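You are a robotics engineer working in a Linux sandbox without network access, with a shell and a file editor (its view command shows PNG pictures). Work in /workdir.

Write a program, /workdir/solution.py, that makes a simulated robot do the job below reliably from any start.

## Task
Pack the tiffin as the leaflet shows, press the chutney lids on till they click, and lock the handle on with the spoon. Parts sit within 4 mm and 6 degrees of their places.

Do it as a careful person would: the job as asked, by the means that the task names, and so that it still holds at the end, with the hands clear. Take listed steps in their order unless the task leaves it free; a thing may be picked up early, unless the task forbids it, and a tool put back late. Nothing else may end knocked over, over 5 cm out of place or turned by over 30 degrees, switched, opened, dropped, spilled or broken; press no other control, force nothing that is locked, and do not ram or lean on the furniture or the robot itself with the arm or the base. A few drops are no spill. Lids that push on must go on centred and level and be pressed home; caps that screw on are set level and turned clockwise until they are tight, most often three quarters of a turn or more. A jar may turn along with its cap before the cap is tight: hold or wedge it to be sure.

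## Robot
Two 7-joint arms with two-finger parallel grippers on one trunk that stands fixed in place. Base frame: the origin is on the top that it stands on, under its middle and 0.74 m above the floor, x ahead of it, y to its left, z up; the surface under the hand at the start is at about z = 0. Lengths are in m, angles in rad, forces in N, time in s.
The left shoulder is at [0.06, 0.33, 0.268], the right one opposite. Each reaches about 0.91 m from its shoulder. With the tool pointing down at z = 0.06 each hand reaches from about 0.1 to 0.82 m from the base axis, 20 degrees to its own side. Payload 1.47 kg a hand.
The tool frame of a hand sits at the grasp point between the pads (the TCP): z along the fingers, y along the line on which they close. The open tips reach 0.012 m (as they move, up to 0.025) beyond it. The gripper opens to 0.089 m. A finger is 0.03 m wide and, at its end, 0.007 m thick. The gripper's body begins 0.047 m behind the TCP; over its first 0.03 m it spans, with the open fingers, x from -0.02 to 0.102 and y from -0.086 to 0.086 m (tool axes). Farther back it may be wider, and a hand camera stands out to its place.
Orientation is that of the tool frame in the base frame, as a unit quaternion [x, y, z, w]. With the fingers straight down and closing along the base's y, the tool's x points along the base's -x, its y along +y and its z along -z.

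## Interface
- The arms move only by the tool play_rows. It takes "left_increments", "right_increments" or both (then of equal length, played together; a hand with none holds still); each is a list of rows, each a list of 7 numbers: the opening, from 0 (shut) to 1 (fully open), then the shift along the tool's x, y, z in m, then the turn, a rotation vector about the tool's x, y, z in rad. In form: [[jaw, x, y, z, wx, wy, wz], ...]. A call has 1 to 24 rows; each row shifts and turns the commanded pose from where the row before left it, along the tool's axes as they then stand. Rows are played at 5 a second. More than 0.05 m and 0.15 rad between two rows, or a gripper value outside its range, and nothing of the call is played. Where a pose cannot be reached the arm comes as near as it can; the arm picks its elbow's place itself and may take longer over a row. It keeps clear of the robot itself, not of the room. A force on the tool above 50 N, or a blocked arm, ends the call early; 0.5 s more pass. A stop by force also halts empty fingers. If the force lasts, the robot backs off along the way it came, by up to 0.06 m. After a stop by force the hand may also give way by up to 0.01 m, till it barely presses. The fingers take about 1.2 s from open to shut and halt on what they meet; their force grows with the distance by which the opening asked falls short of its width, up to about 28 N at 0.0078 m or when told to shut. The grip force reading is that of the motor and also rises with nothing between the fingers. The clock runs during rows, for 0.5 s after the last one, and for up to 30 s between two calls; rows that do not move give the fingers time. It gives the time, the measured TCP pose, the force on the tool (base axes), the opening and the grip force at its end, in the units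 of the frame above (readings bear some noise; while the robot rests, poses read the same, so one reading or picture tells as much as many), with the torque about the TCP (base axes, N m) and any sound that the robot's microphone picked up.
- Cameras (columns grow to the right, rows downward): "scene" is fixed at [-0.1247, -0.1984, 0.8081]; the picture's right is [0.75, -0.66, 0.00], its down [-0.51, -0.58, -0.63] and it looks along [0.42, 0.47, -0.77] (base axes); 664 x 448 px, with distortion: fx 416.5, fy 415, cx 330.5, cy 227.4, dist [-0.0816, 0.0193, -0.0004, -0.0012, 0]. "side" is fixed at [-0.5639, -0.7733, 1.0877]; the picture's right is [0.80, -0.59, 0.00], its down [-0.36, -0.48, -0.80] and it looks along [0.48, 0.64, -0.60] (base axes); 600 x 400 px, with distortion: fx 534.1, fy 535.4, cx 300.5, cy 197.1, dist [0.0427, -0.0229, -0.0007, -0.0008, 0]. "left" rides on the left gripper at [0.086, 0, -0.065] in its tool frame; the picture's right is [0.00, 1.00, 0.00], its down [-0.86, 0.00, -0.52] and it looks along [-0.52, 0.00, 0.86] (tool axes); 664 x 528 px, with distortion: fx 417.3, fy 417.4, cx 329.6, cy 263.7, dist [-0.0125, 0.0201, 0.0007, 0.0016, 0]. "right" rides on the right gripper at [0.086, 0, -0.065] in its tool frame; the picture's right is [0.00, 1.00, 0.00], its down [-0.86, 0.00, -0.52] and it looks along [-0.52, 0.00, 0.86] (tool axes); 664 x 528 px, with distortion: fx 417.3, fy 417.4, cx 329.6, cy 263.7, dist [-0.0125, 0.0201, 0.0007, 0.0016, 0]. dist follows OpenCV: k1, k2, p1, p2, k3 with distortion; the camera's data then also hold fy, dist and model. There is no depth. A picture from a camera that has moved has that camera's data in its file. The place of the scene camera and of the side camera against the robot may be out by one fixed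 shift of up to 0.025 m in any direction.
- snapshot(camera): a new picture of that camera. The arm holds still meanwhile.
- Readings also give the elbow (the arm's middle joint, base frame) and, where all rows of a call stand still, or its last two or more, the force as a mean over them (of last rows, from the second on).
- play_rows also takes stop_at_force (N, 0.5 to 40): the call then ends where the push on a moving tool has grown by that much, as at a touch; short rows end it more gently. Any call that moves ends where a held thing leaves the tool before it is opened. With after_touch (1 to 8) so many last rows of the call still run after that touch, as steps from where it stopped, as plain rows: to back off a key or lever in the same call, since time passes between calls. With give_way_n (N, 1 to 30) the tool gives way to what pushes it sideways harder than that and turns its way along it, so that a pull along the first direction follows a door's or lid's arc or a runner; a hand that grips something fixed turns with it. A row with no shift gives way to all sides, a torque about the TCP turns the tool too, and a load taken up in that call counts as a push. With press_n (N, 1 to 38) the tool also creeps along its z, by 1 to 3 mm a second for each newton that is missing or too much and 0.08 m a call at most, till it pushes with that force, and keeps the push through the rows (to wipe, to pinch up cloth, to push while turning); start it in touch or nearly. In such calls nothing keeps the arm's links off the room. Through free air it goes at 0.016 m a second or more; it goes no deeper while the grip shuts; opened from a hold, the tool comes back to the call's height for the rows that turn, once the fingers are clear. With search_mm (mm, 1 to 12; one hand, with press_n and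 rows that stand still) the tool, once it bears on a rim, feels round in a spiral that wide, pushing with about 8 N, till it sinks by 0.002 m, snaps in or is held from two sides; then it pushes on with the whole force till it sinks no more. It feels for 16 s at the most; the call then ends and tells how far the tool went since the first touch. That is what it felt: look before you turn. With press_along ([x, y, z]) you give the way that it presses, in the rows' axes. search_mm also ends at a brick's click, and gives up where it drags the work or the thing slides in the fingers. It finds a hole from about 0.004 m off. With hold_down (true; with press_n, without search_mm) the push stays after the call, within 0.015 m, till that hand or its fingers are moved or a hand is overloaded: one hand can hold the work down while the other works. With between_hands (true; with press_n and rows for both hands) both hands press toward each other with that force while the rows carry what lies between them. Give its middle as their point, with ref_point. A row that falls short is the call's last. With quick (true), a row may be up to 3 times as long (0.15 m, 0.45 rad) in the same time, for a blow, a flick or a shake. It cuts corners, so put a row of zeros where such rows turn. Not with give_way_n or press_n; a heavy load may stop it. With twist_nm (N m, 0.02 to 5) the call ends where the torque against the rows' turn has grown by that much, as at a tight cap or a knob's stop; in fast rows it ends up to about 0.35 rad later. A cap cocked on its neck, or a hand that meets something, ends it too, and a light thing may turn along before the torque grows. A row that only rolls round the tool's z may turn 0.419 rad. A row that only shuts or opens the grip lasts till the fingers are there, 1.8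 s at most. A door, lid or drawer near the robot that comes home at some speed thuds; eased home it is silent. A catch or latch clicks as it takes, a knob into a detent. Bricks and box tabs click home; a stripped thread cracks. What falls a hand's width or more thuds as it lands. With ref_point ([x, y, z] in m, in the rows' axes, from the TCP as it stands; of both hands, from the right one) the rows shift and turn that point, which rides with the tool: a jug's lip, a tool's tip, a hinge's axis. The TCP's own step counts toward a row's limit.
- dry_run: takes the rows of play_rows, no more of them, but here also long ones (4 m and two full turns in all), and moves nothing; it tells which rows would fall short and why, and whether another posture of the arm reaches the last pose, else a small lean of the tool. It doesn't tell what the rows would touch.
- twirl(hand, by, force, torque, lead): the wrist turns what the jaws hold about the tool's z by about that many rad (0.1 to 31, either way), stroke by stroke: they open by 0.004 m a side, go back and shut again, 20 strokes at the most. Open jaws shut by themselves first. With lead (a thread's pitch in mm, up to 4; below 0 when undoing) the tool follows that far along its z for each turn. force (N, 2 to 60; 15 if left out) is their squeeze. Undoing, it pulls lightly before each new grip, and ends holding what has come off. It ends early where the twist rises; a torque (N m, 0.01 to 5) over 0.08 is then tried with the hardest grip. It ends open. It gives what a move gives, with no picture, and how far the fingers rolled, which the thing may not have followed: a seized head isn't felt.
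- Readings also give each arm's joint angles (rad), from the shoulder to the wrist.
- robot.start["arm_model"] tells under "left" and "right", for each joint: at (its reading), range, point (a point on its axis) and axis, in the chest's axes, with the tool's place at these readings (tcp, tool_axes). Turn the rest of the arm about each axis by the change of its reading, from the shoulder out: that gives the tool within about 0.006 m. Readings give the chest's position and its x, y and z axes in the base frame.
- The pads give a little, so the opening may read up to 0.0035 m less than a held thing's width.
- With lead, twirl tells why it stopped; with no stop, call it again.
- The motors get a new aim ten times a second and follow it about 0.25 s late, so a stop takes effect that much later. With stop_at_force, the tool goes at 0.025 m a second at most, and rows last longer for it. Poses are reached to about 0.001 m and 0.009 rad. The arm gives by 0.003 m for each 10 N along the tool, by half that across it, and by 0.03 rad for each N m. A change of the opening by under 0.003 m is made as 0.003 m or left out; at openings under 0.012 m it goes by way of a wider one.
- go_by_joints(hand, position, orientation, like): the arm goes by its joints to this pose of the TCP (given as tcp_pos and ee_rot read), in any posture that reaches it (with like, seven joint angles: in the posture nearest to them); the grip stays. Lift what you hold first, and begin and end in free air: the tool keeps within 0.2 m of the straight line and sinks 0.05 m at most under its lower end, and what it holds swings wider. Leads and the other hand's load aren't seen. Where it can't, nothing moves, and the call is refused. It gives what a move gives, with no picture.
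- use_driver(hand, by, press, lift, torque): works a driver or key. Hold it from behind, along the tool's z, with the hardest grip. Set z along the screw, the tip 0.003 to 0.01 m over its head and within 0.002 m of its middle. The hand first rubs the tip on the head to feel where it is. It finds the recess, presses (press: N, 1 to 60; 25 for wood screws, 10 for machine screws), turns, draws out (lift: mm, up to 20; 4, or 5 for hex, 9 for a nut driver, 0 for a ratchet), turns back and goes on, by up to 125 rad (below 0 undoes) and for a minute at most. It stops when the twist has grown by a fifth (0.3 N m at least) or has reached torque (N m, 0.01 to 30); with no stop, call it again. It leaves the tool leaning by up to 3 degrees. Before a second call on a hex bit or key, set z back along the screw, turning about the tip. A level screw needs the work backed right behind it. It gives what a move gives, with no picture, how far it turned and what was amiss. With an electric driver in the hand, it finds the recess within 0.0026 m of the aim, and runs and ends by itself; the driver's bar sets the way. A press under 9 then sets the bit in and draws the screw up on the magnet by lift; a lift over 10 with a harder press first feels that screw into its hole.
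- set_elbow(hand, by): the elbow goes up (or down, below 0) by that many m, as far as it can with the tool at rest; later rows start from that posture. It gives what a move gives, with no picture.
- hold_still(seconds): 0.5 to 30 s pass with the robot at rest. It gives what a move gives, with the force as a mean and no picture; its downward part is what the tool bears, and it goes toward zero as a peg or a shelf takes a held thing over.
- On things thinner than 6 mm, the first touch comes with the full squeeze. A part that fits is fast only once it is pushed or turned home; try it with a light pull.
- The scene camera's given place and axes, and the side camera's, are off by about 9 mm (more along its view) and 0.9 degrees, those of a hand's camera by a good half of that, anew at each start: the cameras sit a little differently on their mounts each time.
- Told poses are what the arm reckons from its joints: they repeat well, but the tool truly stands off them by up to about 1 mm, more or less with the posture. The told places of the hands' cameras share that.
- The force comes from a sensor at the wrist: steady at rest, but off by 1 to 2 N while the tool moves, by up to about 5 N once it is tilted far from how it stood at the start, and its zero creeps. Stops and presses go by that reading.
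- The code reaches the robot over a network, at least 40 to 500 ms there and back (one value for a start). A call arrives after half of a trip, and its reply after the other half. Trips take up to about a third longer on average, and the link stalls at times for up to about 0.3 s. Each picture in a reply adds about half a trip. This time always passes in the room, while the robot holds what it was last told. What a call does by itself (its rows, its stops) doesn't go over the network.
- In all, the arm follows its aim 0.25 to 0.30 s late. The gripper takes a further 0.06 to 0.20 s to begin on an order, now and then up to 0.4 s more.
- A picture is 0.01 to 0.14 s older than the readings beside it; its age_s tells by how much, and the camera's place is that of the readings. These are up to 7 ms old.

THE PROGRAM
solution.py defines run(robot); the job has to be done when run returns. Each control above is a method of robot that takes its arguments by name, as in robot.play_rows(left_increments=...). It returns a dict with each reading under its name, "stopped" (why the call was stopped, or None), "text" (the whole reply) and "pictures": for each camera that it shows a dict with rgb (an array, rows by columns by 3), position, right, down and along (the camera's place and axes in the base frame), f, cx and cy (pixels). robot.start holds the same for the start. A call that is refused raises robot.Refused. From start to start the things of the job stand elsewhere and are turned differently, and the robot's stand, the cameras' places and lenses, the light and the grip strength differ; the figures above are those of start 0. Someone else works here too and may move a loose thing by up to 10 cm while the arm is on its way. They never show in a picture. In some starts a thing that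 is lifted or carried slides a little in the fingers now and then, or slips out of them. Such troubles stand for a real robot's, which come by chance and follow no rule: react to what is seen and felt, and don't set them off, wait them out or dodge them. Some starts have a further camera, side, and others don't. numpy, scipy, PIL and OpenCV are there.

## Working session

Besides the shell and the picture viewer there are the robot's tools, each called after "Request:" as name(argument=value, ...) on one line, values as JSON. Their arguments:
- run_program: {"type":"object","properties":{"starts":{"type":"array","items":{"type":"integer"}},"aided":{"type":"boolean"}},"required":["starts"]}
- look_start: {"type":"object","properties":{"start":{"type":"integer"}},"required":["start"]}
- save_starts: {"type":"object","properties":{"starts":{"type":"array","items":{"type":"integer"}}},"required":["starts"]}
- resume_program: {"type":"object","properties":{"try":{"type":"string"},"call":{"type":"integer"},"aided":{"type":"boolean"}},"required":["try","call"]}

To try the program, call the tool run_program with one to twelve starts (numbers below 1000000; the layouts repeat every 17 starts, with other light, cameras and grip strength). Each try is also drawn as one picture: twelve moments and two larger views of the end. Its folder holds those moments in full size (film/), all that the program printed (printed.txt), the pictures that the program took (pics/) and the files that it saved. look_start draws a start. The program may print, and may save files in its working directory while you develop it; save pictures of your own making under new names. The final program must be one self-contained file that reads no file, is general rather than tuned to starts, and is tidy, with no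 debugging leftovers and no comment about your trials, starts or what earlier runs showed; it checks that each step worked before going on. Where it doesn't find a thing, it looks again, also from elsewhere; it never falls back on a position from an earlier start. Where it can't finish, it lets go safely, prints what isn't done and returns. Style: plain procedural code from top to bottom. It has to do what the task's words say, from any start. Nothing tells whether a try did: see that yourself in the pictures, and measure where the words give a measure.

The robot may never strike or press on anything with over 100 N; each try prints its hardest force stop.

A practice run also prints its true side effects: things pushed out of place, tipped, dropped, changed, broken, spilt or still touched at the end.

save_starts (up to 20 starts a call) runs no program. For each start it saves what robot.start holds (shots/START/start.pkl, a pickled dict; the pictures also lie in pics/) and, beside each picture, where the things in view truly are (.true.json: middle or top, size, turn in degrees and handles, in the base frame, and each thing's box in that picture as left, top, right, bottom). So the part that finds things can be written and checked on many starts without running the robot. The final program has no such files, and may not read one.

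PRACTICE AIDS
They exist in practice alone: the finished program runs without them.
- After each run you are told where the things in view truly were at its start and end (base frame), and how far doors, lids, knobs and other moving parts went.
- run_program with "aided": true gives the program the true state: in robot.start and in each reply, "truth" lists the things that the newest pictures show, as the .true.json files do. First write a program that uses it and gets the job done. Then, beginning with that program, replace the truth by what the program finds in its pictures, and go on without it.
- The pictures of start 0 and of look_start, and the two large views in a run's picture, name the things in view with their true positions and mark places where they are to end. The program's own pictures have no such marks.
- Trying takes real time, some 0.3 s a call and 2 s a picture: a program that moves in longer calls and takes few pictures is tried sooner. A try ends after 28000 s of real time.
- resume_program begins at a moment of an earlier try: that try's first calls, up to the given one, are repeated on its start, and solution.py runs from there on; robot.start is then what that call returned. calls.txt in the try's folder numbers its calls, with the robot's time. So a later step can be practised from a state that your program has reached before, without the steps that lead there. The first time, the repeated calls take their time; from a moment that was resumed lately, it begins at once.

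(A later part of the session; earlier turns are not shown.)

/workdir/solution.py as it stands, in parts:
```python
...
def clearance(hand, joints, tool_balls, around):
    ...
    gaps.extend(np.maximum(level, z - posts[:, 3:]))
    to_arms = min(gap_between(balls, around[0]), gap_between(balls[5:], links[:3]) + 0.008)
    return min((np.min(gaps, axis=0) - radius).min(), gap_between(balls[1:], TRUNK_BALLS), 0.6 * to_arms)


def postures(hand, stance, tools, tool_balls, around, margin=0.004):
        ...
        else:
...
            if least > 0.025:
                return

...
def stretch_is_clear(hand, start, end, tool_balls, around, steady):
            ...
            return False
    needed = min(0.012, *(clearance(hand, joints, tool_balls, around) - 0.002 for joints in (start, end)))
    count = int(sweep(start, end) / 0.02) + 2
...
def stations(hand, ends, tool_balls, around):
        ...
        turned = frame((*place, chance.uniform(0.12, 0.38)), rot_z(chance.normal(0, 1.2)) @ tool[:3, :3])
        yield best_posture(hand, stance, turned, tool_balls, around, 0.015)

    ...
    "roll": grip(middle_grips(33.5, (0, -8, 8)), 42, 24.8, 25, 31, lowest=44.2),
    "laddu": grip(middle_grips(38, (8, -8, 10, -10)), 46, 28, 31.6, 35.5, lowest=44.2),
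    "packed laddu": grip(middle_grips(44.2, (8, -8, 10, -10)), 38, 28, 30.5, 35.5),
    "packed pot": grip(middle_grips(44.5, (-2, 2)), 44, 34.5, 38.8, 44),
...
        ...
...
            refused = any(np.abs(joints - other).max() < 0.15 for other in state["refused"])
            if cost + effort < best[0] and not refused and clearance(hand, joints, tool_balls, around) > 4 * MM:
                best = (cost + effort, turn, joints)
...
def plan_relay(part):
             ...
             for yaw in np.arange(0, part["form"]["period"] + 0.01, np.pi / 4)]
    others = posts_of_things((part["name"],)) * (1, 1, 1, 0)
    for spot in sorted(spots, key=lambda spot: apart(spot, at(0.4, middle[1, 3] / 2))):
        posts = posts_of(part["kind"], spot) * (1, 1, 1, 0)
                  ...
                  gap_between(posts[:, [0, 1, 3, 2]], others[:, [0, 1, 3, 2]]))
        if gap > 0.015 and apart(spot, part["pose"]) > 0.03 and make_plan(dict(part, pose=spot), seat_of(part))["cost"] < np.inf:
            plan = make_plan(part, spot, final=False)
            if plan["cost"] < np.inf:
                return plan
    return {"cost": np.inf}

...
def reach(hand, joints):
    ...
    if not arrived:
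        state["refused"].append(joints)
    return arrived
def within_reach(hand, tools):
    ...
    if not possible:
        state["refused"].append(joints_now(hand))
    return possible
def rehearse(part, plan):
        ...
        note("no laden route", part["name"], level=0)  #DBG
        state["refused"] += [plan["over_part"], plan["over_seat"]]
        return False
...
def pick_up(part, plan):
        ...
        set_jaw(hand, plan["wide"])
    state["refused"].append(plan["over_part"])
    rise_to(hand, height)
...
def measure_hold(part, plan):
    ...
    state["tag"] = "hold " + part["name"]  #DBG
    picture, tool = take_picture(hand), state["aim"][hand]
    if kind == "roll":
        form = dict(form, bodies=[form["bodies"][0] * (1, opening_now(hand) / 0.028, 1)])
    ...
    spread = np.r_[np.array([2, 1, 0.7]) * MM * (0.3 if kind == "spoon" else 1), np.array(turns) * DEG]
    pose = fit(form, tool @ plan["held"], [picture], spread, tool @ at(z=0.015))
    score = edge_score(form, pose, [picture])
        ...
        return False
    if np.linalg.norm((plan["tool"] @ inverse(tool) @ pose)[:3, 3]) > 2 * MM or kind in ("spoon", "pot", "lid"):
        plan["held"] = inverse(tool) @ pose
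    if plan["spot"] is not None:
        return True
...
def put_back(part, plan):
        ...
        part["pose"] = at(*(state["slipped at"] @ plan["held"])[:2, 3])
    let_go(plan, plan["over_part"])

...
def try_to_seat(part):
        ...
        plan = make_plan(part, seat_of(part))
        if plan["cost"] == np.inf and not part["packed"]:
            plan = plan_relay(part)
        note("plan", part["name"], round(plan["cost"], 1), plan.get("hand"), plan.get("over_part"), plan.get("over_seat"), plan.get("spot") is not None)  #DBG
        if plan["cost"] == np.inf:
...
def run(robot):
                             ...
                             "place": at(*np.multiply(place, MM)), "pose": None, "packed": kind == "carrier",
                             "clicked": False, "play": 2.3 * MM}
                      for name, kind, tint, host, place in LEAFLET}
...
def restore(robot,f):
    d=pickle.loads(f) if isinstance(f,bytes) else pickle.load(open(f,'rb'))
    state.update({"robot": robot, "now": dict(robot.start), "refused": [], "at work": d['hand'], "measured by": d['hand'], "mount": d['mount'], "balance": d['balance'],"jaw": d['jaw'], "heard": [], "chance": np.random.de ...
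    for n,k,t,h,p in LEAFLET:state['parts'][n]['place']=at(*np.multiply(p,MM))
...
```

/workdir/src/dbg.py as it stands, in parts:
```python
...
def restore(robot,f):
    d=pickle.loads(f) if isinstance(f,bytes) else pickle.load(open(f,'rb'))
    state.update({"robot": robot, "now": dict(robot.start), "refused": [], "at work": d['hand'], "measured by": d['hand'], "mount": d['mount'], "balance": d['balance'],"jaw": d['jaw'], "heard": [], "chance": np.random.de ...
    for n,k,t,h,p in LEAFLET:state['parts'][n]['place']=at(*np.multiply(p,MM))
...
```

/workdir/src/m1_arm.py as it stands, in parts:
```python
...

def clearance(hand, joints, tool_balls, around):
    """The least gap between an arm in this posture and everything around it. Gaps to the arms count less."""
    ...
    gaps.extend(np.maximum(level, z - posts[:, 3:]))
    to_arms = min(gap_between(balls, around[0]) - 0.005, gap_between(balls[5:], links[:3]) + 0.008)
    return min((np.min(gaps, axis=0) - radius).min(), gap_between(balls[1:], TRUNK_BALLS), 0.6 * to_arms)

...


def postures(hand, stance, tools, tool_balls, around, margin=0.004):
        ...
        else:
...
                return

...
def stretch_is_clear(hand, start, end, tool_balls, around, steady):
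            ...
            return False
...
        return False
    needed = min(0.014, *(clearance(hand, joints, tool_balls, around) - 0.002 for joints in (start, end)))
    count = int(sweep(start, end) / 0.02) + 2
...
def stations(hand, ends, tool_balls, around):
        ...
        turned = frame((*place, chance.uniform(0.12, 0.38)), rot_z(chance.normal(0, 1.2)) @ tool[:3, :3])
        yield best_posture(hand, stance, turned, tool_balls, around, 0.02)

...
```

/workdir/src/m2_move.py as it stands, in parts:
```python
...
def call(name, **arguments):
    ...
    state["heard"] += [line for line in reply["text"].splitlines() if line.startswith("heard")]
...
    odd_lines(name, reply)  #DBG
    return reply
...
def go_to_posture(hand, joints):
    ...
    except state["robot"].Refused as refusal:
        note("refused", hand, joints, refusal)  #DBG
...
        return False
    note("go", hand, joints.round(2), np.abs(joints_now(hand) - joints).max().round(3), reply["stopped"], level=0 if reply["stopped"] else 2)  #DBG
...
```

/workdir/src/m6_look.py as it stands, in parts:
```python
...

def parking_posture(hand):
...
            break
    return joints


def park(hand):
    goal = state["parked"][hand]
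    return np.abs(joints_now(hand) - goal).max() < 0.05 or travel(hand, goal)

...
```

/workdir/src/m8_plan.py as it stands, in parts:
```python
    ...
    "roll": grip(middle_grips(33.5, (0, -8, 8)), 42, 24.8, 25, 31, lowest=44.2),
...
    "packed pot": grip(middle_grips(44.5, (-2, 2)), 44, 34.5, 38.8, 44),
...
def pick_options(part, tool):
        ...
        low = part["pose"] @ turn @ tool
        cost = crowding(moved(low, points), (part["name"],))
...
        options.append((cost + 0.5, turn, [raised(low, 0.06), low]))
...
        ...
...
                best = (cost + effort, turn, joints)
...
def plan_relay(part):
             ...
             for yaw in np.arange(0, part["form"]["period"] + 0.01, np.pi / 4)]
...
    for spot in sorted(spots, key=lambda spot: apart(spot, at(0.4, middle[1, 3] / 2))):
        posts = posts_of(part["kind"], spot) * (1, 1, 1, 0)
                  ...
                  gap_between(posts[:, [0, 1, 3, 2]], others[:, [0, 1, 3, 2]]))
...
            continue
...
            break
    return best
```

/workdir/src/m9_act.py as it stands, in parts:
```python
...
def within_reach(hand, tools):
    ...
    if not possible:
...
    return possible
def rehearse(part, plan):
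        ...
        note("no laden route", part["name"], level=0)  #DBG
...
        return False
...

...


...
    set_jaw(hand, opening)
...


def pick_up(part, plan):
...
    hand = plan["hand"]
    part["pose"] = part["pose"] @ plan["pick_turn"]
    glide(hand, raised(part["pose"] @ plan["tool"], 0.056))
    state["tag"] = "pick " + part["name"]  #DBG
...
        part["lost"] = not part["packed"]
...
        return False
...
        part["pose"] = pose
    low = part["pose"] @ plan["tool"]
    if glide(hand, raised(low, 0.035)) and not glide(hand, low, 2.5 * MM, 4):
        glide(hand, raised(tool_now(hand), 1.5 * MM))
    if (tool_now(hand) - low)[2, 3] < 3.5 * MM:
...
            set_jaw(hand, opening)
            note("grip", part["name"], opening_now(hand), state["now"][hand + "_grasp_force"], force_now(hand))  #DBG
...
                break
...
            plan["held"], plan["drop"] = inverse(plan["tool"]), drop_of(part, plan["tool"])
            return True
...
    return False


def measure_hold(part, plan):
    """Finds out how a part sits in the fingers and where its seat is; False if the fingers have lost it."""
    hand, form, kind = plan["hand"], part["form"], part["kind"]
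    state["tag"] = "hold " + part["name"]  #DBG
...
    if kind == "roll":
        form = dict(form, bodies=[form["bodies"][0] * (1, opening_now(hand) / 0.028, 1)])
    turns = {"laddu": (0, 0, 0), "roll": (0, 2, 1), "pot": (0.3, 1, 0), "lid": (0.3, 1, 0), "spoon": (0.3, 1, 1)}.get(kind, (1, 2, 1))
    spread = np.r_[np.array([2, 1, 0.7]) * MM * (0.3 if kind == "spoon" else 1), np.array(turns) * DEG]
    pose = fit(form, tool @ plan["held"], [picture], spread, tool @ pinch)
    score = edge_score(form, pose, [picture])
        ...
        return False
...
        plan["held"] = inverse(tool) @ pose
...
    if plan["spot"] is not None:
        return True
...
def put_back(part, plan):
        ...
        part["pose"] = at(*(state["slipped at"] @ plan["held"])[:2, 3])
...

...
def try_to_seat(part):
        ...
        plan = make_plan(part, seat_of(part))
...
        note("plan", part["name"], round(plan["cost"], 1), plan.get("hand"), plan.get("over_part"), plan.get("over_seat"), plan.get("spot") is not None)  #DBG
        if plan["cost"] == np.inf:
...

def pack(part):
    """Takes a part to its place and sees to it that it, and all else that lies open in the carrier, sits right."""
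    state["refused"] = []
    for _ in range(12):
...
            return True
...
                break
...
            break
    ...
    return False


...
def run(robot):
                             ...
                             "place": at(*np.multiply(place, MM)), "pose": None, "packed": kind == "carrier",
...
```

```bash
cd /workdir && cat > /tmp/e.py <<'EOF'
exec(open('dev/ed.py').read())
put('''def parking_posture(hand):
    """A posture that leans as far to the arm's own side as the room allows, with the shoulder's slim side inward."""
    for share in np.linspace(1, -0.1, 12):
        joints = np.array([-1.9, 0.4 * share, 1.9 - 1.2 * share, 1.55 - 0.3 * share, 0, 1.5, 0])
        if clearance(hand, joints, hand_balls(FULL_OPEN), (TRUNK_BALLS, np.zeros((0, 4)))) > 0.035:
            break
    return joints


def was_refused(joints):
    return any(np.abs(joints - other).max() < 0.15 for other in state["refused"])
'''.split('\n\n\n')[0])
put('''def doubt_about(hand, joints):
    """A cost for how near a posture is to those that the robot has refused."""
    offsets = [np.abs(joints - other) for side, other in state["refused"] if side == hand]
    return sum(np.inf if offset.max() < 0.1 else 0.7 * (offset[:6].max() < 0.4) for offset in offsets)
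''',after='clearance')
sub('m1','''            yield abs(swing - swings[0]) + 0.01 / (least - margin + 0.004), chain[0]
            if least > 0.025:
                return''','''            doubt = doubt_about(hand, chain[0])
            if doubt < np.inf:
                yield abs(swing - swings[0]) + 0.01 / (least - margin + 0.004) + doubt, chain[0]
            if least > 0.025 and not doubt:
                return''')
sub('m1','''    needed = min(0.012,''','''    if any(doubt_about(hand, joints) == np.inf for joints in pieces(hand, start, end)[:-1]):
        return False
    needed = min(0.014,''')
sub('m1','tool_balls, around, 0.015)','tool_balls, around, 0.02)')
sub('m1','to_arms = min(gap_between(balls, around[0]),','to_arms = min(gap_between(balls, around[0]) - 0.005,')
sub('m8','''            refused = any(np.abs(joints - other).max() < 0.15 for other in state["refused"])
            if cost + effort < best[0] and not refused and''','''            if cost + effort < best[0] and''')
sub('m2','''refusal)  #DBG
''','''refusal)  #DBG
        state["refused"].append((hand, joints))
''')
sub('m9','state["refused"].append(joints)','state["refused"].append((hand, joints))')
sub('m9','state["refused"].append(joints_now(hand))','state["refused"].append((hand, joints_now(hand)))')
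sub('m9','state["refused"] += [plan["over_part"], plan["over_seat"]]','state["refused"] += [(hand, plan["over_part"]), (hand, plan["over_seat"])]')
sub('m9','state["refused"].append(plan["over_part"])','state["refused"].append((hand, plan["over_part"]))')
# relay
sub('m8','''        if gap > 0.015 and apart(spot, part["pose"]) > 0.03 and make_plan(dict(part, pose=spot), seat_of(part))["cost"] < np.inf:
            plan = make_plan(part, spot, final=False)
            if plan["cost"] < np.inf:
                return plan
    return {"cost": np.inf}''','''        if gap < 0.015 or any(apart(spot, other) < 0.05 and abs(yaw_of(spot) - yaw_of(other)) < 0.1 for other in tried):
            continue
        tried.append(spot)
        onward = make_plan(dict(part, pose=spot), seat_of(part))["cost"]
        plan = make_plan(part, spot, final=False) if onward < best["cost"] else best
        if plan["cost"] + onward < best["cost"]:
            best = dict(plan, cost=plan["cost"] + onward)
        if len(tried) >= (4 if best["cost"] < np.inf else 30):
            break
    return best''')
sub('m8','''    others = posts_of_things((part["name"],)) * (1, 1, 1, 0)
''','''    others, tried, best = posts_of_things((part["name"],)) * (1, 1, 1, 0), [part["pose"]], {"cost": np.inf}
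''')
sub('m9','''        if plan["cost"] == np.inf and not part["packed"]:
            plan = plan_relay(part)
''','''        if not part["packed"] and (plan["cost"] == np.inf or len(state["refused"]) > 8):
            plan = min(plan, plan_relay(part), key=lambda choice: choice["cost"])
''')
# laddus
sub('m8','middle_grips(38, (8, -8, 10, -10)), 46, 28','middle_grips(36.3, (8, -8, 10, -10)), 46, 28')
sub('m8','middle_grips(44.2, (8, -8, 10, -10)), 38, 28, 30.5, 35.5)','middle_grips(44.2, (6, -6, 10, -10)), 35.5, 28, 28, 33.5)')
sub('m8','''        cost = crowding(moved(low, points), (part["name"],))
''','''        cost = crowding(moved(low, points), (part["name"],))
        if part["packed"] and part["kind"] == "laddu":
            cost += 400 * abs(low[:3, 0] @ (seat_of(part) - part["pose"])[:3, 3])
''')
put('''def pick_up(part, plan):
    """Looks at the part under the hand and shuts the fingers on it; False, with the hand back up, if that fails."""
    hand = plan["hand"]
    part["pose"] = part["pose"] @ plan["pick_turn"]
    glide(hand, raised(part["pose"] @ plan["tool"], 0.056))
    state["tag"] = "pick " + part["name"]  #DBG
    pose = locate(part, [take_picture(hand)], (1 if part["packed"] else 4) * MM)
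    if pose is None:
        part["lost"] = not part["packed"]
        withdraw(hand, plan["wide"], plan["over_part"])
        return False
    if not part["packed"]:
        part["pose"] = pose
    low = part["pose"] @ plan["tool"]
    if glide(hand, raised(low, 0.035)) and not glide(hand, low, 2.5 * MM, 4):
        glide(hand, raised(tool_now(hand), 1.5 * MM))
    if (tool_now(hand) - low)[2, 3] < 3.5 * MM:
        # The dividers keep the fingers above the middle of a laddu, where its width is uncertain.
        steps = 3 if part["packed"] and part["kind"] == "laddu" else 1
        for opening in plan["tight"] - 3.2 * MM * np.arange(steps):
            set_jaw(hand, opening)
            note("grip", part["name"], opening_now(hand), state["now"][hand + "_grasp_force"], force_now(hand))  #DBG
            if opening_now(hand) > opening + MM:
                break
        if steps > 1 or abs(opening_now(hand) - plan["width"]) < 2.5 * MM:
            plan["held"], plan["drop"] = inverse(plan["tool"]), drop_of(part, plan["tool"])
            return True
    state["refused"].append((hand, plan["over_part"]))
    withdraw(hand, plan["wide"], plan["over_part"])
    return False


def move_part(part, plan):
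    """Carries a plan out. A pot or a laddu that is in its tin already is only shifted."""
    hand = plan["hand"]
    if not pick_up(part, plan):
        return False
    state["slipped at"] = None
    if part["packed"] and part["kind"] != "lid":
        glide(hand, at(*(seat_of(part) - part["pose"])[:2, 3], 0.7 * MM) @ tool_now(hand), 0.7 * MM, 2.5)
    else:
        part["packed"] = False
        rise_to(hand, height_of(hand, plan["over_part"]))
        if not deliver(part, plan):
            state["tag"] = "failed"; take_picture(plan["hand"]); note("FAILED", part["name"], off_truth(part, seat_of(part)), level=0)  #DBG
            put_back(part, plan)
            part["lost"] = True
            return False
    withdraw(hand, plan["loose"], plan["over_seat"])
    part.update(pose=target_of(part, dict(plan, seat_turn=at())), packed=plan["spot"] is None)
    return True
''')
drop('let_go')
put('''def height_of(hand, joints):
    return joint_frames(hand, joints)[7][2, 3]


def withdraw(hand, opening, joints):
    """Opens the fingers and lifts the tool to the height that it has in a posture."""
    set_jaw(hand, opening)
    rise_to(hand, height_of(hand, joints))
''',after='rise_to')
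sub('m9','    let_go(plan, plan["over_part"])','    withdraw(hand, plan["loose"], plan["over_part"])')
sub('m2','''    odd_lines(name''','''    if "left the tool" in (reply["stopped"] or ""):
        state["slipped at"] = tool_now(state["at work"])
    odd_lines(name''')
sub('m9','''    if np.linalg.norm((plan["tool"] @ inverse(tool) @ pose)[:3, 3]) > 2 * MM or kind in ("spoon", "pot", "lid"):
        plan["held"] = inverse(tool) @ pose
''','''    slide = untwist(inverse(tool @ pinch) @ pose @ plan["tool"] @ pinch) * (1, 0, 1, 0, 1, 0)
    if kind in ("spoon", "pot", "lid"):
        plan["held"] = inverse(tool) @ pose
    elif np.linalg.norm(slide[:3]) > 2.5 * MM or abs(slide[4]) > 2 * DEG:
        plan["held"] = pinch @ twist(slide) @ inverse(plan["tool"] @ pinch)
''')
sub('m9','''    picture, tool = take_picture(hand), state["aim"][hand]
''','''    picture, tool, pinch = take_picture(hand), state["aim"][hand], at(z=0.015)
''')
sub('m9','spread, tool @ at(z=0.015))','spread, tool @ pinch)')
put('''def pack(part):
    """Takes a part to its place and sees to it that it, and all else that lies open in the carrier, sits right."""
    state["refused"] = []
    for _ in range(12):
        amiss = next((other for other in [part] + open_parts() if not is_seated(other)), None)
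        if amiss is None:
            return True
        play = amiss["play"]
        amiss["play"] = min(play + 0.5 * MM * amiss["packed"], TOLERANCE)
        if not try_to_seat(amiss):
            if play == TOLERANCE:
                break
            amiss["play"] = TOLERANCE
            note("no way", amiss["name"], level=-1)  #DBG
        elif (amiss.pop("lost", False) and not find_again(amiss, state["at work"])) or not inspect_stack(state["at work"]):
            break
        note(amiss["name"], state["at work"][0], "seen", (untwist(inverse(seat_of(amiss)) @ amiss["pose"]) * 1000).round(1)[:3], "true", true_in_carrier(amiss), level=0)  #DBG
    return False
''')
sub('m9','"play": 2.3 * MM','"play": 1.8 * MM')
sub('dbg',"'play':0.0023},**q,","'play':0.0018},**{k:v for k,v in q.items() if k!='play'},")
EOF
python3 /tmp/e.py; cat > /tmp/f.py <<'EOF'
exec(open('dev/lay.py').read())
import time
state['chance']=np.random.default_rng(0)
for s,names in ((17,['green pot']),(19,['green pot']),(20,['red pot']),(21,['first laddu','third laddu','fourth laddu']),(22,['third laddu','fourth laddu'])):
    p=loadp(sorted(glob.glob(f'runs/018_start{s}/p*.pkl'))[-1],True);state['refused']=[];state['at work']='left'
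    c=state['room']['clutter'];state['room']['clutter']=state['room']['left'];state['parked']={h:parking_posture(h) for h in HANDS};state['room']['clutter']=c
    print(s,state['parked']['left'][1],state['parked']['right'][1])
    for n in names:
        part=state['parts'][n]
        for f in (lambda:make_plan(part,seat_of(part)),lambda:plan_relay(part))[:2-part['packed']]:
            t=time.time();plan=f()
            if plan['cost']==np.inf:print(n,'inf');diag(part);continue
            h=plan['hand'];ar=surroundings(h,(n,),state['parked'][OTHER[h]])
            print('  ',n,round(time.time()-t),'s',round(plan['cost'],1),h,plan['over_part'].round(1),[(int(w[0]*1000),w[1]) for e in ('over_part','over_seat') for w in [why(h,plan[e],plan['laden'],ar)]])
EOF
sed -i "s/st=GRIPS\[part\['kind'\]\]/st=grips_of(part)/" dev/lay.py; python3 /tmp/f.py
```

```text
17 0.24 0.4
   green pot 1 s 3.8 left [-0.9 -0.5  2.   1.7 -2.7 -1.3 -1.9] [(31, 'trunk'), (26, 'own')]
   green pot 4 s 4.3 left [ 2.1 -0.3 -0.8  2.3 -0.   1.1  1.6] [(85, 'clutter'), (50, 'posts')]
19 0.15999999999999998 0.4
   green pot 1 s 2.0 right [ 1.5  0.1  0.   2.  -0.   1.1 -1.6] [(23, 'other'), (31, 'posts')]
   green pot 4 s 2.9 right [ 0.1  0.2  1.4  2.  -0.   1.1  1.8] [(33, 'other'), (35, 'posts')]
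20 0.0 0.4
   red pot 1 s 2.6 left [0.8 0.1 0.7 2.  0.  0.9 2.8] [(20, 'other'), (30, 'posts')]
   red pot 4 s 2.8 left [0.8 0.1 0.7 2.  0.  0.9 2.8] [(20, 'other'), (26, 'posts')]
21 0.07999999999999999 0.4
   first laddu 1 s 7.4 right [ 1.4 -0.  -0.   2.1 -0.   1.1  1. ] [(24, 'posts'), (22, 'posts')]
third laddu inf
      third laddu [0.1  0.12] l0 crowded>ok3.9 | l1 crowded>ok3.4 | l2 crowded>ok3.4 | l3 crowded>ok3.4 | l4 crowded>ok3.4 | r0 crowded>ok3.5 | r1 crowded>trunk#0@1:-17 | r2 crowded>trunk#0@1:-17 | r3 crowded>ok3.8 | r4 crowded>ok3.8
   fourth laddu 1 s 6.0 left [ 1.2 -0.7  0.   2.7  0.   1.2  1.1] [(22, 'posts'), (23, 'posts')]
22 0.07999999999999999 0.4
   third laddu 1 s 2.9 left [ 1.4  0.1  0.   1.9  0.   1.1 -2.8] [(49, 'other'), (22, 'posts')]
   third laddu 4 s 3.5 left [ 1.4  0.1  0.   1.9  0.   1.1 -2.8] [(49, 'other'), (29, 'posts')]
   fourth laddu 1 s 3.3 left [ 0.7  0.4  0.8  1.7 -0.3  1.2 -2.9] [(17, 'other'), (23, 'posts')]
   fourth laddu 6 s 3.9 left [ 0.7  0.4  0.8  1.7 -0.3  1.2 -2.9] [(17, 'other'), (29, 'posts')]
```

```bash
cd /workdir && ls && wc -l src/*.py && python3 dev/build.py && wc -l solution.py
```

```text
dev
pics
runs
shots
solution.py
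src
src_bak1
start0
t1.py
t10.py
t11.py
t12.py
t2.py
t3.py
t4.py
t5.py
t6.py
t7.py
t8.py
t9.py
   53 src/dbg.py
   80 src/m0_head.py
  216 src/m1_arm.py
   95 src/m2_move.py
  186 src/m3_pics.py
   86 src/m4_shapes.py
  184 src/m5_fit.py
   71 src/m6_look.py
  121 src/m7_parts.py
  187 src/m8_plan.py
  451 src/m9_act.py
 1730 total
1730 lines
1730 solution.py
```

```bash
cd /workdir && cat src/m0*.py src/m7*.py src/m8*.py
```

```text
"""Packs the cheela tiffin as its leaflet shows and locks the handle on with the spoon.

Poses are 4 x 4 matrices in the base frame. A part's frame sits in the middle of its
underside. The carrier's x axis runs through its two uprights, toward the spoon's bowl.
"""
import itertools

import cv2
import numpy as np
from scipy import ndimage
from scipy.optimize import least_squares
from scipy.spatial.transform import Rotation

HANDS = ("left", "right")
OTHER = {"left": "right", "right": "left"}
FULL_OPEN = 0.0888
MM = 0.001
DEG = np.pi / 180
state = {}


# ---------------------------------------------------------------- poses

def rot_y(angle):
    c, s = np.cos(angle), np.sin(angle)
    return np.array([[c, 0, s], [0, 1, 0], [-s, 0, c]])


def rot_z(angle):
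    c, s = np.cos(angle), np.sin(angle)
    return np.array([[c, -s, 0], [s, c, 0], [0, 0, 1]])


def frame(position, axes):
    result = np.eye(4)
    result[:3, :3], result[:3, 3] = axes, position
    return result


def at(x=0.0, y=0.0, z=0.0, yaw=0.0):
    return frame((x, y, z), rot_z(yaw))


def twist(six):
    """The pose given by a shift and a rotation vector."""
    return frame(six[:3], Rotation.from_rotvec(six[3:]).as_matrix())


def untwist(pose):
    return np.r_[pose[:3, 3], Rotation.from_matrix(pose[:3, :3]).as_rotvec()]


def inverse(pose):
    return frame(-pose[:3, :3].T @ pose[:3, 3], pose[:3, :3].T)


def moved(pose, points):
    return np.asarray(points) @ pose[:3, :3].T + pose[:3, 3]


def raised(pose, height):
    return at(z=height) @ pose


def yaw_of(pose):
    return np.arctan2(pose[1, 0], pose[0, 0])


def tilt_of(pose):
    return np.arccos(np.clip(pose[2, 2], -1, 1))


def apart(first, second):
    """Level distance between two poses."""
    return np.linalg.norm(first[:2, 3] - second[:2, 3])


def tool_down(x=0.0, y=0.0, z=0.0, heading=0.0, pitch=0.0):
    """A tool pose with the fingers down. The camera looks along heading; pitch swings the fingers that way."""
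    return frame((x, y, z), rot_z(heading) @ rot_y(np.pi - pitch))


# ---------------------------------------------------------------- the parts and their places

# In the leaflet's order: name, kind, tint, the part that it goes onto, and its place on that in mm.
LEAFLET = (
    ("carrier", "carrier", "steel", "carrier", (0, 0, 0)),
    ("lower tin", "two-part tin", "steel", "carrier", (0, 0, 4)),
    ("first roll", "roll", "yellow", "lower tin", (0, 19, 6)),
    ("second roll", "roll", "yellow", "lower tin", (0, -19, 6)),
    ("middle tin", "two-part tin", "steel", "carrier", (0, 0, 48)),
    ("red pot", "pot", "red", "middle tin", (0, 28.5, 6)),
    ("green pot", "pot", "green", "middle tin", (0, -28.5, 6)),
    ("red lid", "lid", "red", "red pot", (0, 0, 21)),
    ("green lid", "lid", "green", "green pot", (0, 0, 21)),
    ("upper tin", "four-part tin", "steel", "carrier", (0, 0, 92)),
    ("first laddu", "laddu", "orange", "upper tin", (22, 22, 6)),
    ("second laddu", "laddu", "orange", "upper tin", (-22, -22, 6)),
    ("third laddu", "laddu", "orange", "upper tin", (-22, 22, 6)),
    ("fourth laddu", "laddu", "orange", "upper tin", (22, -22, 6)),
    ("cover", "cover", "steel", "carrier", (0, 0, 136)),
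    ("handle", "handle", "steel", "carrier", (0, 0, 154)),
    ("spoon", "spoon", "steel", "carrier", (15.7, 0, 157.6)),
)
RESTS_AT = {"roll": 4 * MM, "laddu": 4 * MM, "spoon": 16 * MM}
VESSELS = ("two-part tin", "four-part tin", "cover")
UPRIGHT_TOP = 179 * MM
TOLERANCE = 4 * MM


def posts_of(kind, pose):
    """Upright cylinders (x, y, radius, top) that cover a part."""
    plan = SHAPES[kind]["plan"]
    if kind == "carrier":
        plan = np.vstack([plan, list(itertools.product((0.063, -0.063), (0.005, -0.005), [0.005], [UPRIGHT_TOP]))])
    return np.insert(moved(pose, plan[:, [0, 1, 3]]), 2, plan[:, 2], axis=1)


def known_parts(ignore=()):
    return [part for name, part in state["parts"].items() if name not in ignore and part["pose"] is not None]


def posts_of_things(ignore):
    return np.vstack([np.zeros((0, 4))] + [posts_of(part["kind"], part["pose"]) for part in known_parts(ignore)])


def part_balls(name, pose):
    """Small balls that cover the underside and the upper edges of a part."""
    points = np.vstack([ring(max(radius * share - 4 * MM, MM), z)[::4 if radius * share > 0.05 else 12] + (x, y, 0)
                        for x, y, radius, top in state["parts"][name]["form"]["plan"]
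                        for share, z in [(1, 4 * MM)] + [(0.5, 4 * MM)] * int(radius > 0.03) + [(1, top)] * int(top > 0.04)])
    return np.c_[moved(pose, points), np.full(len(points), 5 * MM)]


def gap_to_part(part, points):
    """How near some points come to a part. Room above it counts threefold."""
    x, y, z = moved(inverse(part["pose"]), points).T
    kind, plan, radius = part["kind"], part["form"]["plan"], np.hypot(x, y)
    above = 3 * (z - part["form"]["top"])
    if kind in VESSELS:
        gaps = [(abs(radius - 58.5 * MM) - 1.5 * MM, above), (abs(abs(x) - 64 * MM) - 4 * MM, abs(y) - 12 * MM, above)]
        dividers = {"two-part tin": [y], "four-part tin": [x, y], "cover": []}[kind]
        gaps += [(abs(across) - MM, radius - 57 * MM, 3 * (z - 24.5 * MM)) for across in dividers]
    elif kind == "laddu":
        gaps = [(np.hypot(radius, np.maximum(z - 14.5 * MM, 0)) - 16.3 * MM,)]
    else:
        gaps = [(np.hypot(x - post[0], y - post[1]) - post[2], 3 * (z - post[3])) for post in plan]
    if kind == "carrier":
        gaps.append((abs(abs(x) - 63 * MM) - 1.5 * MM, abs(y) - 9 * MM, z - UPRIGHT_TOP))
    return min(np.max(sides, axis=0).min() for sides in gaps)


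def overlaps(kind, pose, others):
    """Whether a part in this pose would share its room with one of the others."""
    mine, low = posts_of(kind, pose), pose[2, 3]
    for other in others:
        posts = posts_of(other["kind"], other["pose"])
        reach = mine[:, None, 2] + posts[:, 2] - np.linalg.norm(mine[:, None, :2] - posts[:, :2], axis=2)
        if reach.max() > 12 * MM and abs(low - other["pose"][2, 3]) < 0.03:
            return True
    return False


def find_parts(pictures):
    """Gives each part the best sighting that is left for it, the plainest first."""
    parts, room = state["parts"].values(), state["room"]
    looks = [(part["kind"], part["tint"]) for part in parts]
    box = (0.03, room["front"], room["left"] - 1.1, room["left"])
    sightings = [(score, pose, look) for look in dict.fromkeys(looks)
                 for score, pose in detect(*look, pictures, box, RESTS_AT.get(look[0], 0), looks.count(look) + 3)]
    for part in parts:
        part["pose"] = None
    for score, pose, look in sorted(sightings, key=lambda sighting: -sighting[0]):
        wanting = [part for part in parts if part["pose"] is None and (part["kind"], part["tint"]) == look]
        if wanting and score > 0.42 and not overlaps(look[0], pose, known_parts()):
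            wanting[0]["pose"] = pose
            note("found", wanting[0]["name"], round(score, 2), pose[:3, 3], round(yaw_of(pose) / DEG, 1), level=2)  #DBG
    return len(known_parts()) == len(parts)


def seat_of(part):
    return state["parts"][part["host"]]["pose"] @ part["place"]


def top_vessel():
    """The tin or cover that was last put into the carrier, or else the carrier."""
    return [part for part in state["parts"].values() if part["packed"] and part["kind"] in VESSELS + ("carrier",)][-1]


def open_parts():
    """The packed parts that no tin covers yet."""
    names = list(state["parts"])
    return [state["parts"][name] for name in names[names.index(top_vessel()["name"]) + 1:] if state["parts"][name]["packed"]]


def relocate(part, pose):
    """Notes a part's new pose; what is packed onto it goes along."""
    change, part["pose"] = pose @ inverse(part["pose"]), pose
    for other in state["parts"].values():
        if other["packed"] and other["host"] == part["name"] and other is not part:
            relocate(other, change @ other["pose"])


# ---------------------------------------------------------------- choosing grips

def grip(tools, wide, tight, width, loose, lowest=0.0):
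    """How a kind of part is handled (lengths in mm).

    tools: tool poses in the part's frame; wide, tight, loose: the openings with which it is approached, held
    and let go; width: what the jaws read on it; lowest: how high the dividers keep the TCP over its seat.
    """
    return {"tools": tools, "wide": wide * MM, "tight": tight * MM, "width": width * MM, "loose": loose * MM,
            "lowest": lowest * MM}


def rim_grips(height):
    return [at(yaw=turn * DEG) @ tool_down(0, 57.8 * MM, height * MM, heading)
            for turn in (0, 15, -15, 30, -30) for heading in (0, np.pi)]


def middle_grips(height, shifts, pitch=0):
    """Grips across a part's middle, shifted along the pads, and pitched about the fingertips."""
    return [tool_down(0, 0, (height - 24) * MM, 0, pitch * DEG) @ at(shift * MM, 0, -24 * MM) for shift in shifts]


BOWL = at(73 * MM, 0, 4.5 * MM)
GRIPS = {
    "two-part tin": grip(rim_grips(53), 25, 0, 4.4, 16),
    "four-part tin": grip(rim_grips(53), 25, 0, 4.4, 16),
    "cover": grip(rim_grips(35.5), 22, 0, 4.4, 14),
    "handle": grip([tool_down(0, 0, 56 * MM, np.pi / 2)], 36, 0, 13.6, 26),
    "spoon": grip([BOWL @ tool_down(heading=np.pi, pitch=pitch * DEG) @ at(-along * MM, 0, -depth * MM)
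                   for pitch, along, depth in ((18, 0, 16), (35, 0, 16), (18, 11.5, 22))], 42, 18, 27.6, 36),
    "roll": grip(middle_grips(33.5, (0, -8, 8)), 42, 24.8, 25, 31, lowest=44.2),
    "laddu": grip(middle_grips(36.3, (8, -8, 10, -10)), 46, 28, 31.6, 35.5, lowest=44.2),
    "packed laddu": grip(middle_grips(44.2, (6, -6, 10, -10)), 35.5, 28, 28, 33.5),
    "packed pot": grip(middle_grips(44.5, (-2, 2)), 44, 34.5, 38.8, 44),
    "pot": grip(middle_grips(38, (-2, 2)) + middle_grips(39, (-5, 0), 12), 54, 34.5, 38.3, 44),
    "lid": grip(middle_grips(26.5, (-3, 3)) + middle_grips(27, (-7, -3), 12), 58, 38, 44.8, 50),
}
SPOON_RUN = 0.152


def slab(x_from, x_to, y_from, y_to, z):
    """Points 3 mm apart or less all over a level rectangle that is given in mm."""
    sides = [np.linspace(low, high, int((high - low) / 3) + 2) for low, high in ((x_from, x_to), (y_from, y_to))]
    return np.array(list(itertools.product(*sides, [z]))) * MM


def grips_of(part):
    return GRIPS.get("packed " * part["packed"] + part["kind"], GRIPS[part["kind"]])


def hand_points(opening):
    """Points all over the underside of the gripper and its camera, in the tool frame."""
    half, tip = opening / 2 / MM, tip_reach(opening) / MM
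    links = slab(-9, 9, half + 14, half + 50, tip)
    links[:, 2] -= np.interp(links[:, 1] / MM - half, (13, 19.5, 33, 50), (33, 43, 55, 72)) * MM
    corners = np.array(list(itertools.product((-15, 15), [half + 7], tip - np.arange(0, 45, 3)))) * MM
    finger = np.vstack([slab(-15, 15, half, half + 7, tip), slab(-9, 9, half + 7, half + 13, tip - 10), corners, links])
    return np.vstack([finger, finger * (1, -1, 1), slab(-23, 32, -51, 51, -47), slab(72, 106, -12, 12, -65),
                      slab(32, 72, -5, 5, -80), slab(-55, -23, -16, 16, -80), ring(45, -100) * MM])


def crowding(points, ignore):
    """A cost for how tight it is for a hand whose underside has these points; infinite if it does not fit."""
    near = [part for part in known_parts(ignore) if np.linalg.norm(part["pose"][:2, 3] - points[0, :2]) < 0.25]
    gap = min([gap_to_part(part, points) for part in near] + [0.02])
    if min(gap, points[:, 2].min()) < 0.7 * MM:
        return np.inf
    room = state["room"]
    covered = sample(np.float32(~room["bare"]), (points[:, :2] - ROOM_BOX[::2]) / ROOM_STEP)
    unsure = (points[:, 2] < 0.02) * 3 + (points[:, 1] < room["clutter"] + 0.13) * (points[:, 2] < 0.19)
    return 0.004 / gap + (covered * unsure).sum() / 400


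def turns_of(part, step):
    """The turns about its own upright after which a part is the same; a round part turns in steps."""
    return [at(yaw=yaw) for yaw in np.arange(0, 2 * np.pi - 0.01, part["form"]["period"] or step)]


def drop_of(part, tool):
    """How far over its seat a part has to be let go."""
    return max(grips_of(part)["lowest"] - tool[2, 3], 0)


def way_in(part, tool, seat, final):
    """The poses of a part from where it sets out for a seat to where it is let go."""
    if not final:
        return [raised(seat, 0.06), seat]
    if part["kind"] == "spoon":
        return [seat @ at(SPOON_RUN + 0.004, 0, 0.015), seat @ at(SPOON_RUN), seat]
    return [raised(seat, UPRIGHT_TOP + 0.012 - seat[2, 3]), raised(seat, drop_of(part, tool))]


def pick_options(part, tool):
    """Ways (cost, turn of the part, tool poses) to take a part with a grip."""
    points, options = hand_points(grips_of(part)["wide"]), []
    for turn in turns_of(part, 15 * DEG):
        low = part["pose"] @ turn @ tool
        cost = crowding(moved(low, points), (part["name"],))
        if part["packed"] and part["kind"] == "laddu":
            cost += 400 * abs(low[:3, 0] @ (seat_of(part) - part["pose"])[:3, 3])
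        options.append((cost + 0.5, turn, [raised(low, 0.06), low]))
        options.append((cost, turn, [raised(low, max(0.06, UPRIGHT_TOP + 0.012 - part["pose"][2, 3])), low]))
    return options


def place_options(part, tool, seat, final):
    """Ways (cost, turn of the seat, tool poses) to set a part down with a grip."""
    points, options = hand_points(grips_of(part)["loose"]), []
    for turn in turns_of(part, (3 if final else 15) * DEG):
        tools = [pose @ tool for pose in way_in(part, tool, seat @ turn, final)]
        cost = 0 if part["kind"] == "spoon" else crowding(moved(tools[-1], points), (part["name"],))
        options.append((cost, turn, tools))
    return options


def best_approach(hand, stance, options, tool_balls, ignore, limit):
    """The cheapest option that an arm can do for less than limit: (cost, turn, first posture)."""
    around = surroundings(hand, ignore, state["parked"][OTHER[hand]])
    best = (np.inf, None, None)
    for cost, turn, tools in sorted(options, key=lambda option: option[0]):
        if cost >= min(limit, best[0]):
            break
        for effort, joints in postures(hand, stance, tools, tool_balls, (around[0], around[1][:0])):
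            if cost + effort < best[0] and clearance(hand, joints, tool_balls, around) > 4 * MM:
                best = (cost + effort, turn, joints)
    return best


def preference(hand, stance):
    return 0.3 * (hand != state["at work"]) + 1.5 * (stance != STANCES[0])


def make_plan(part, seat, final=True):
    """The hand and the grip with which a part is best taken to a seat; the cost is infinite if there is none."""
    style, name, best = grips_of(part), part["name"], {"cost": np.inf}
    for index, tool in enumerate(style["tools"]):
        picks, places = pick_options(part, tool), place_options(part, tool, seat, final)
        laden = np.vstack([hand_balls(style["width"]), part_balls(name, inverse(tool))])
        for stance, hand in itertools.product(STANCES, HANDS):
            cost = 0.25 * (index // 2) + preference(hand, stance)
            place = best_approach(hand, stance, places, laden, (name,), best["cost"] - cost)
            pick = best_approach(hand, stance, picks, hand_balls(style["wide"]), (), min(99, best["cost"]) - cost - place[0])
            if cost + place[0] + pick[0] < best["cost"]:
                best = dict(style, cost=cost + place[0] + pick[0], hand=hand, tool=tool, laden=laden, spot=None if final else seat,
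                            pick_turn=pick[1], over_part=pick[2], seat_turn=place[1], over_seat=place[2])
    return best


def plan_press(lid):
    """The hand, the tool pose and the posture over it with which shut fingers best press on a lid's middle."""
    best = {"cost": np.inf}
    for pitch, shift in ((0, 0), (12, -15)):
        tool = tool_down(z=lid["form"]["top"], pitch=pitch * DEG) @ at(shift * MM, 0, -tip_reach(0))
        lows = [lid["pose"] @ turn @ tool for turn in turns_of(lid, 6 * DEG)]
        options = [(crowding(moved(low, hand_points(0)), (lid["name"], lid["host"])) + 0.1 * pitch, low,
                    [raised(low, UPRIGHT_TOP + 0.04 - low[2, 3]), low]) for low in lows]
        for stance, hand in itertools.product(STANCES, HANDS):
            bias = preference(hand, stance)
            cost, low, joints = best_approach(hand, stance, options, hand_balls(0), (), best["cost"] - bias)
            if cost + bias < best["cost"]:
                best = {"cost": cost + bias, "hand": hand, "low": low, "over": joints}
    return best


def plan_relay(part):
    """A plan that sets a part down on a free spot from which it can be taken to its seat."""
    room, middle = state["room"], state["parts"]["carrier"]["pose"]
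    free = np.float32(ndimage.distance_transform_edt(room["bare"]) * ROOM_STEP)
    spots = [at(x, y, 0, yaw) for x in np.arange(0.2, 0.5, 0.04) for y in np.arange(-0.2, 0.45, 0.04)
             for yaw in np.arange(0, part["form"]["period"] + 0.01, np.pi / 4)]
    others, tried, best = posts_of_things((part["name"],)) * (1, 1, 1, 0), [part["pose"]], {"cost": np.inf}
    for spot in sorted(spots, key=lambda spot: apart(spot, at(0.4, middle[1, 3] / 2))):
        posts = posts_of(part["kind"], spot) * (1, 1, 1, 0)
        gap = min((sample(free, (posts[:, :2] - ROOM_BOX[::2]) / ROOM_STEP) - posts[:, 2]).min(),
                  gap_between(posts[:, [0, 1, 3, 2]], others[:, [0, 1, 3, 2]]))
        if gap < 0.015 or any(apart(spot, other) < 0.05 and abs(yaw_of(spot) - yaw_of(other)) < 0.1 for other in tried):
            continue
        tried.append(spot)
        onward = make_plan(dict(part, pose=spot), seat_of(part))["cost"]
        plan = make_plan(part, spot, final=False) if onward < best["cost"] else best
        if plan["cost"] + onward < best["cost"]:
            best = dict(plan, cost=plan["cost"] + onward)
        if len(tried) >= (4 if best["cost"] < np.inf else 30):
            break
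    return best
```

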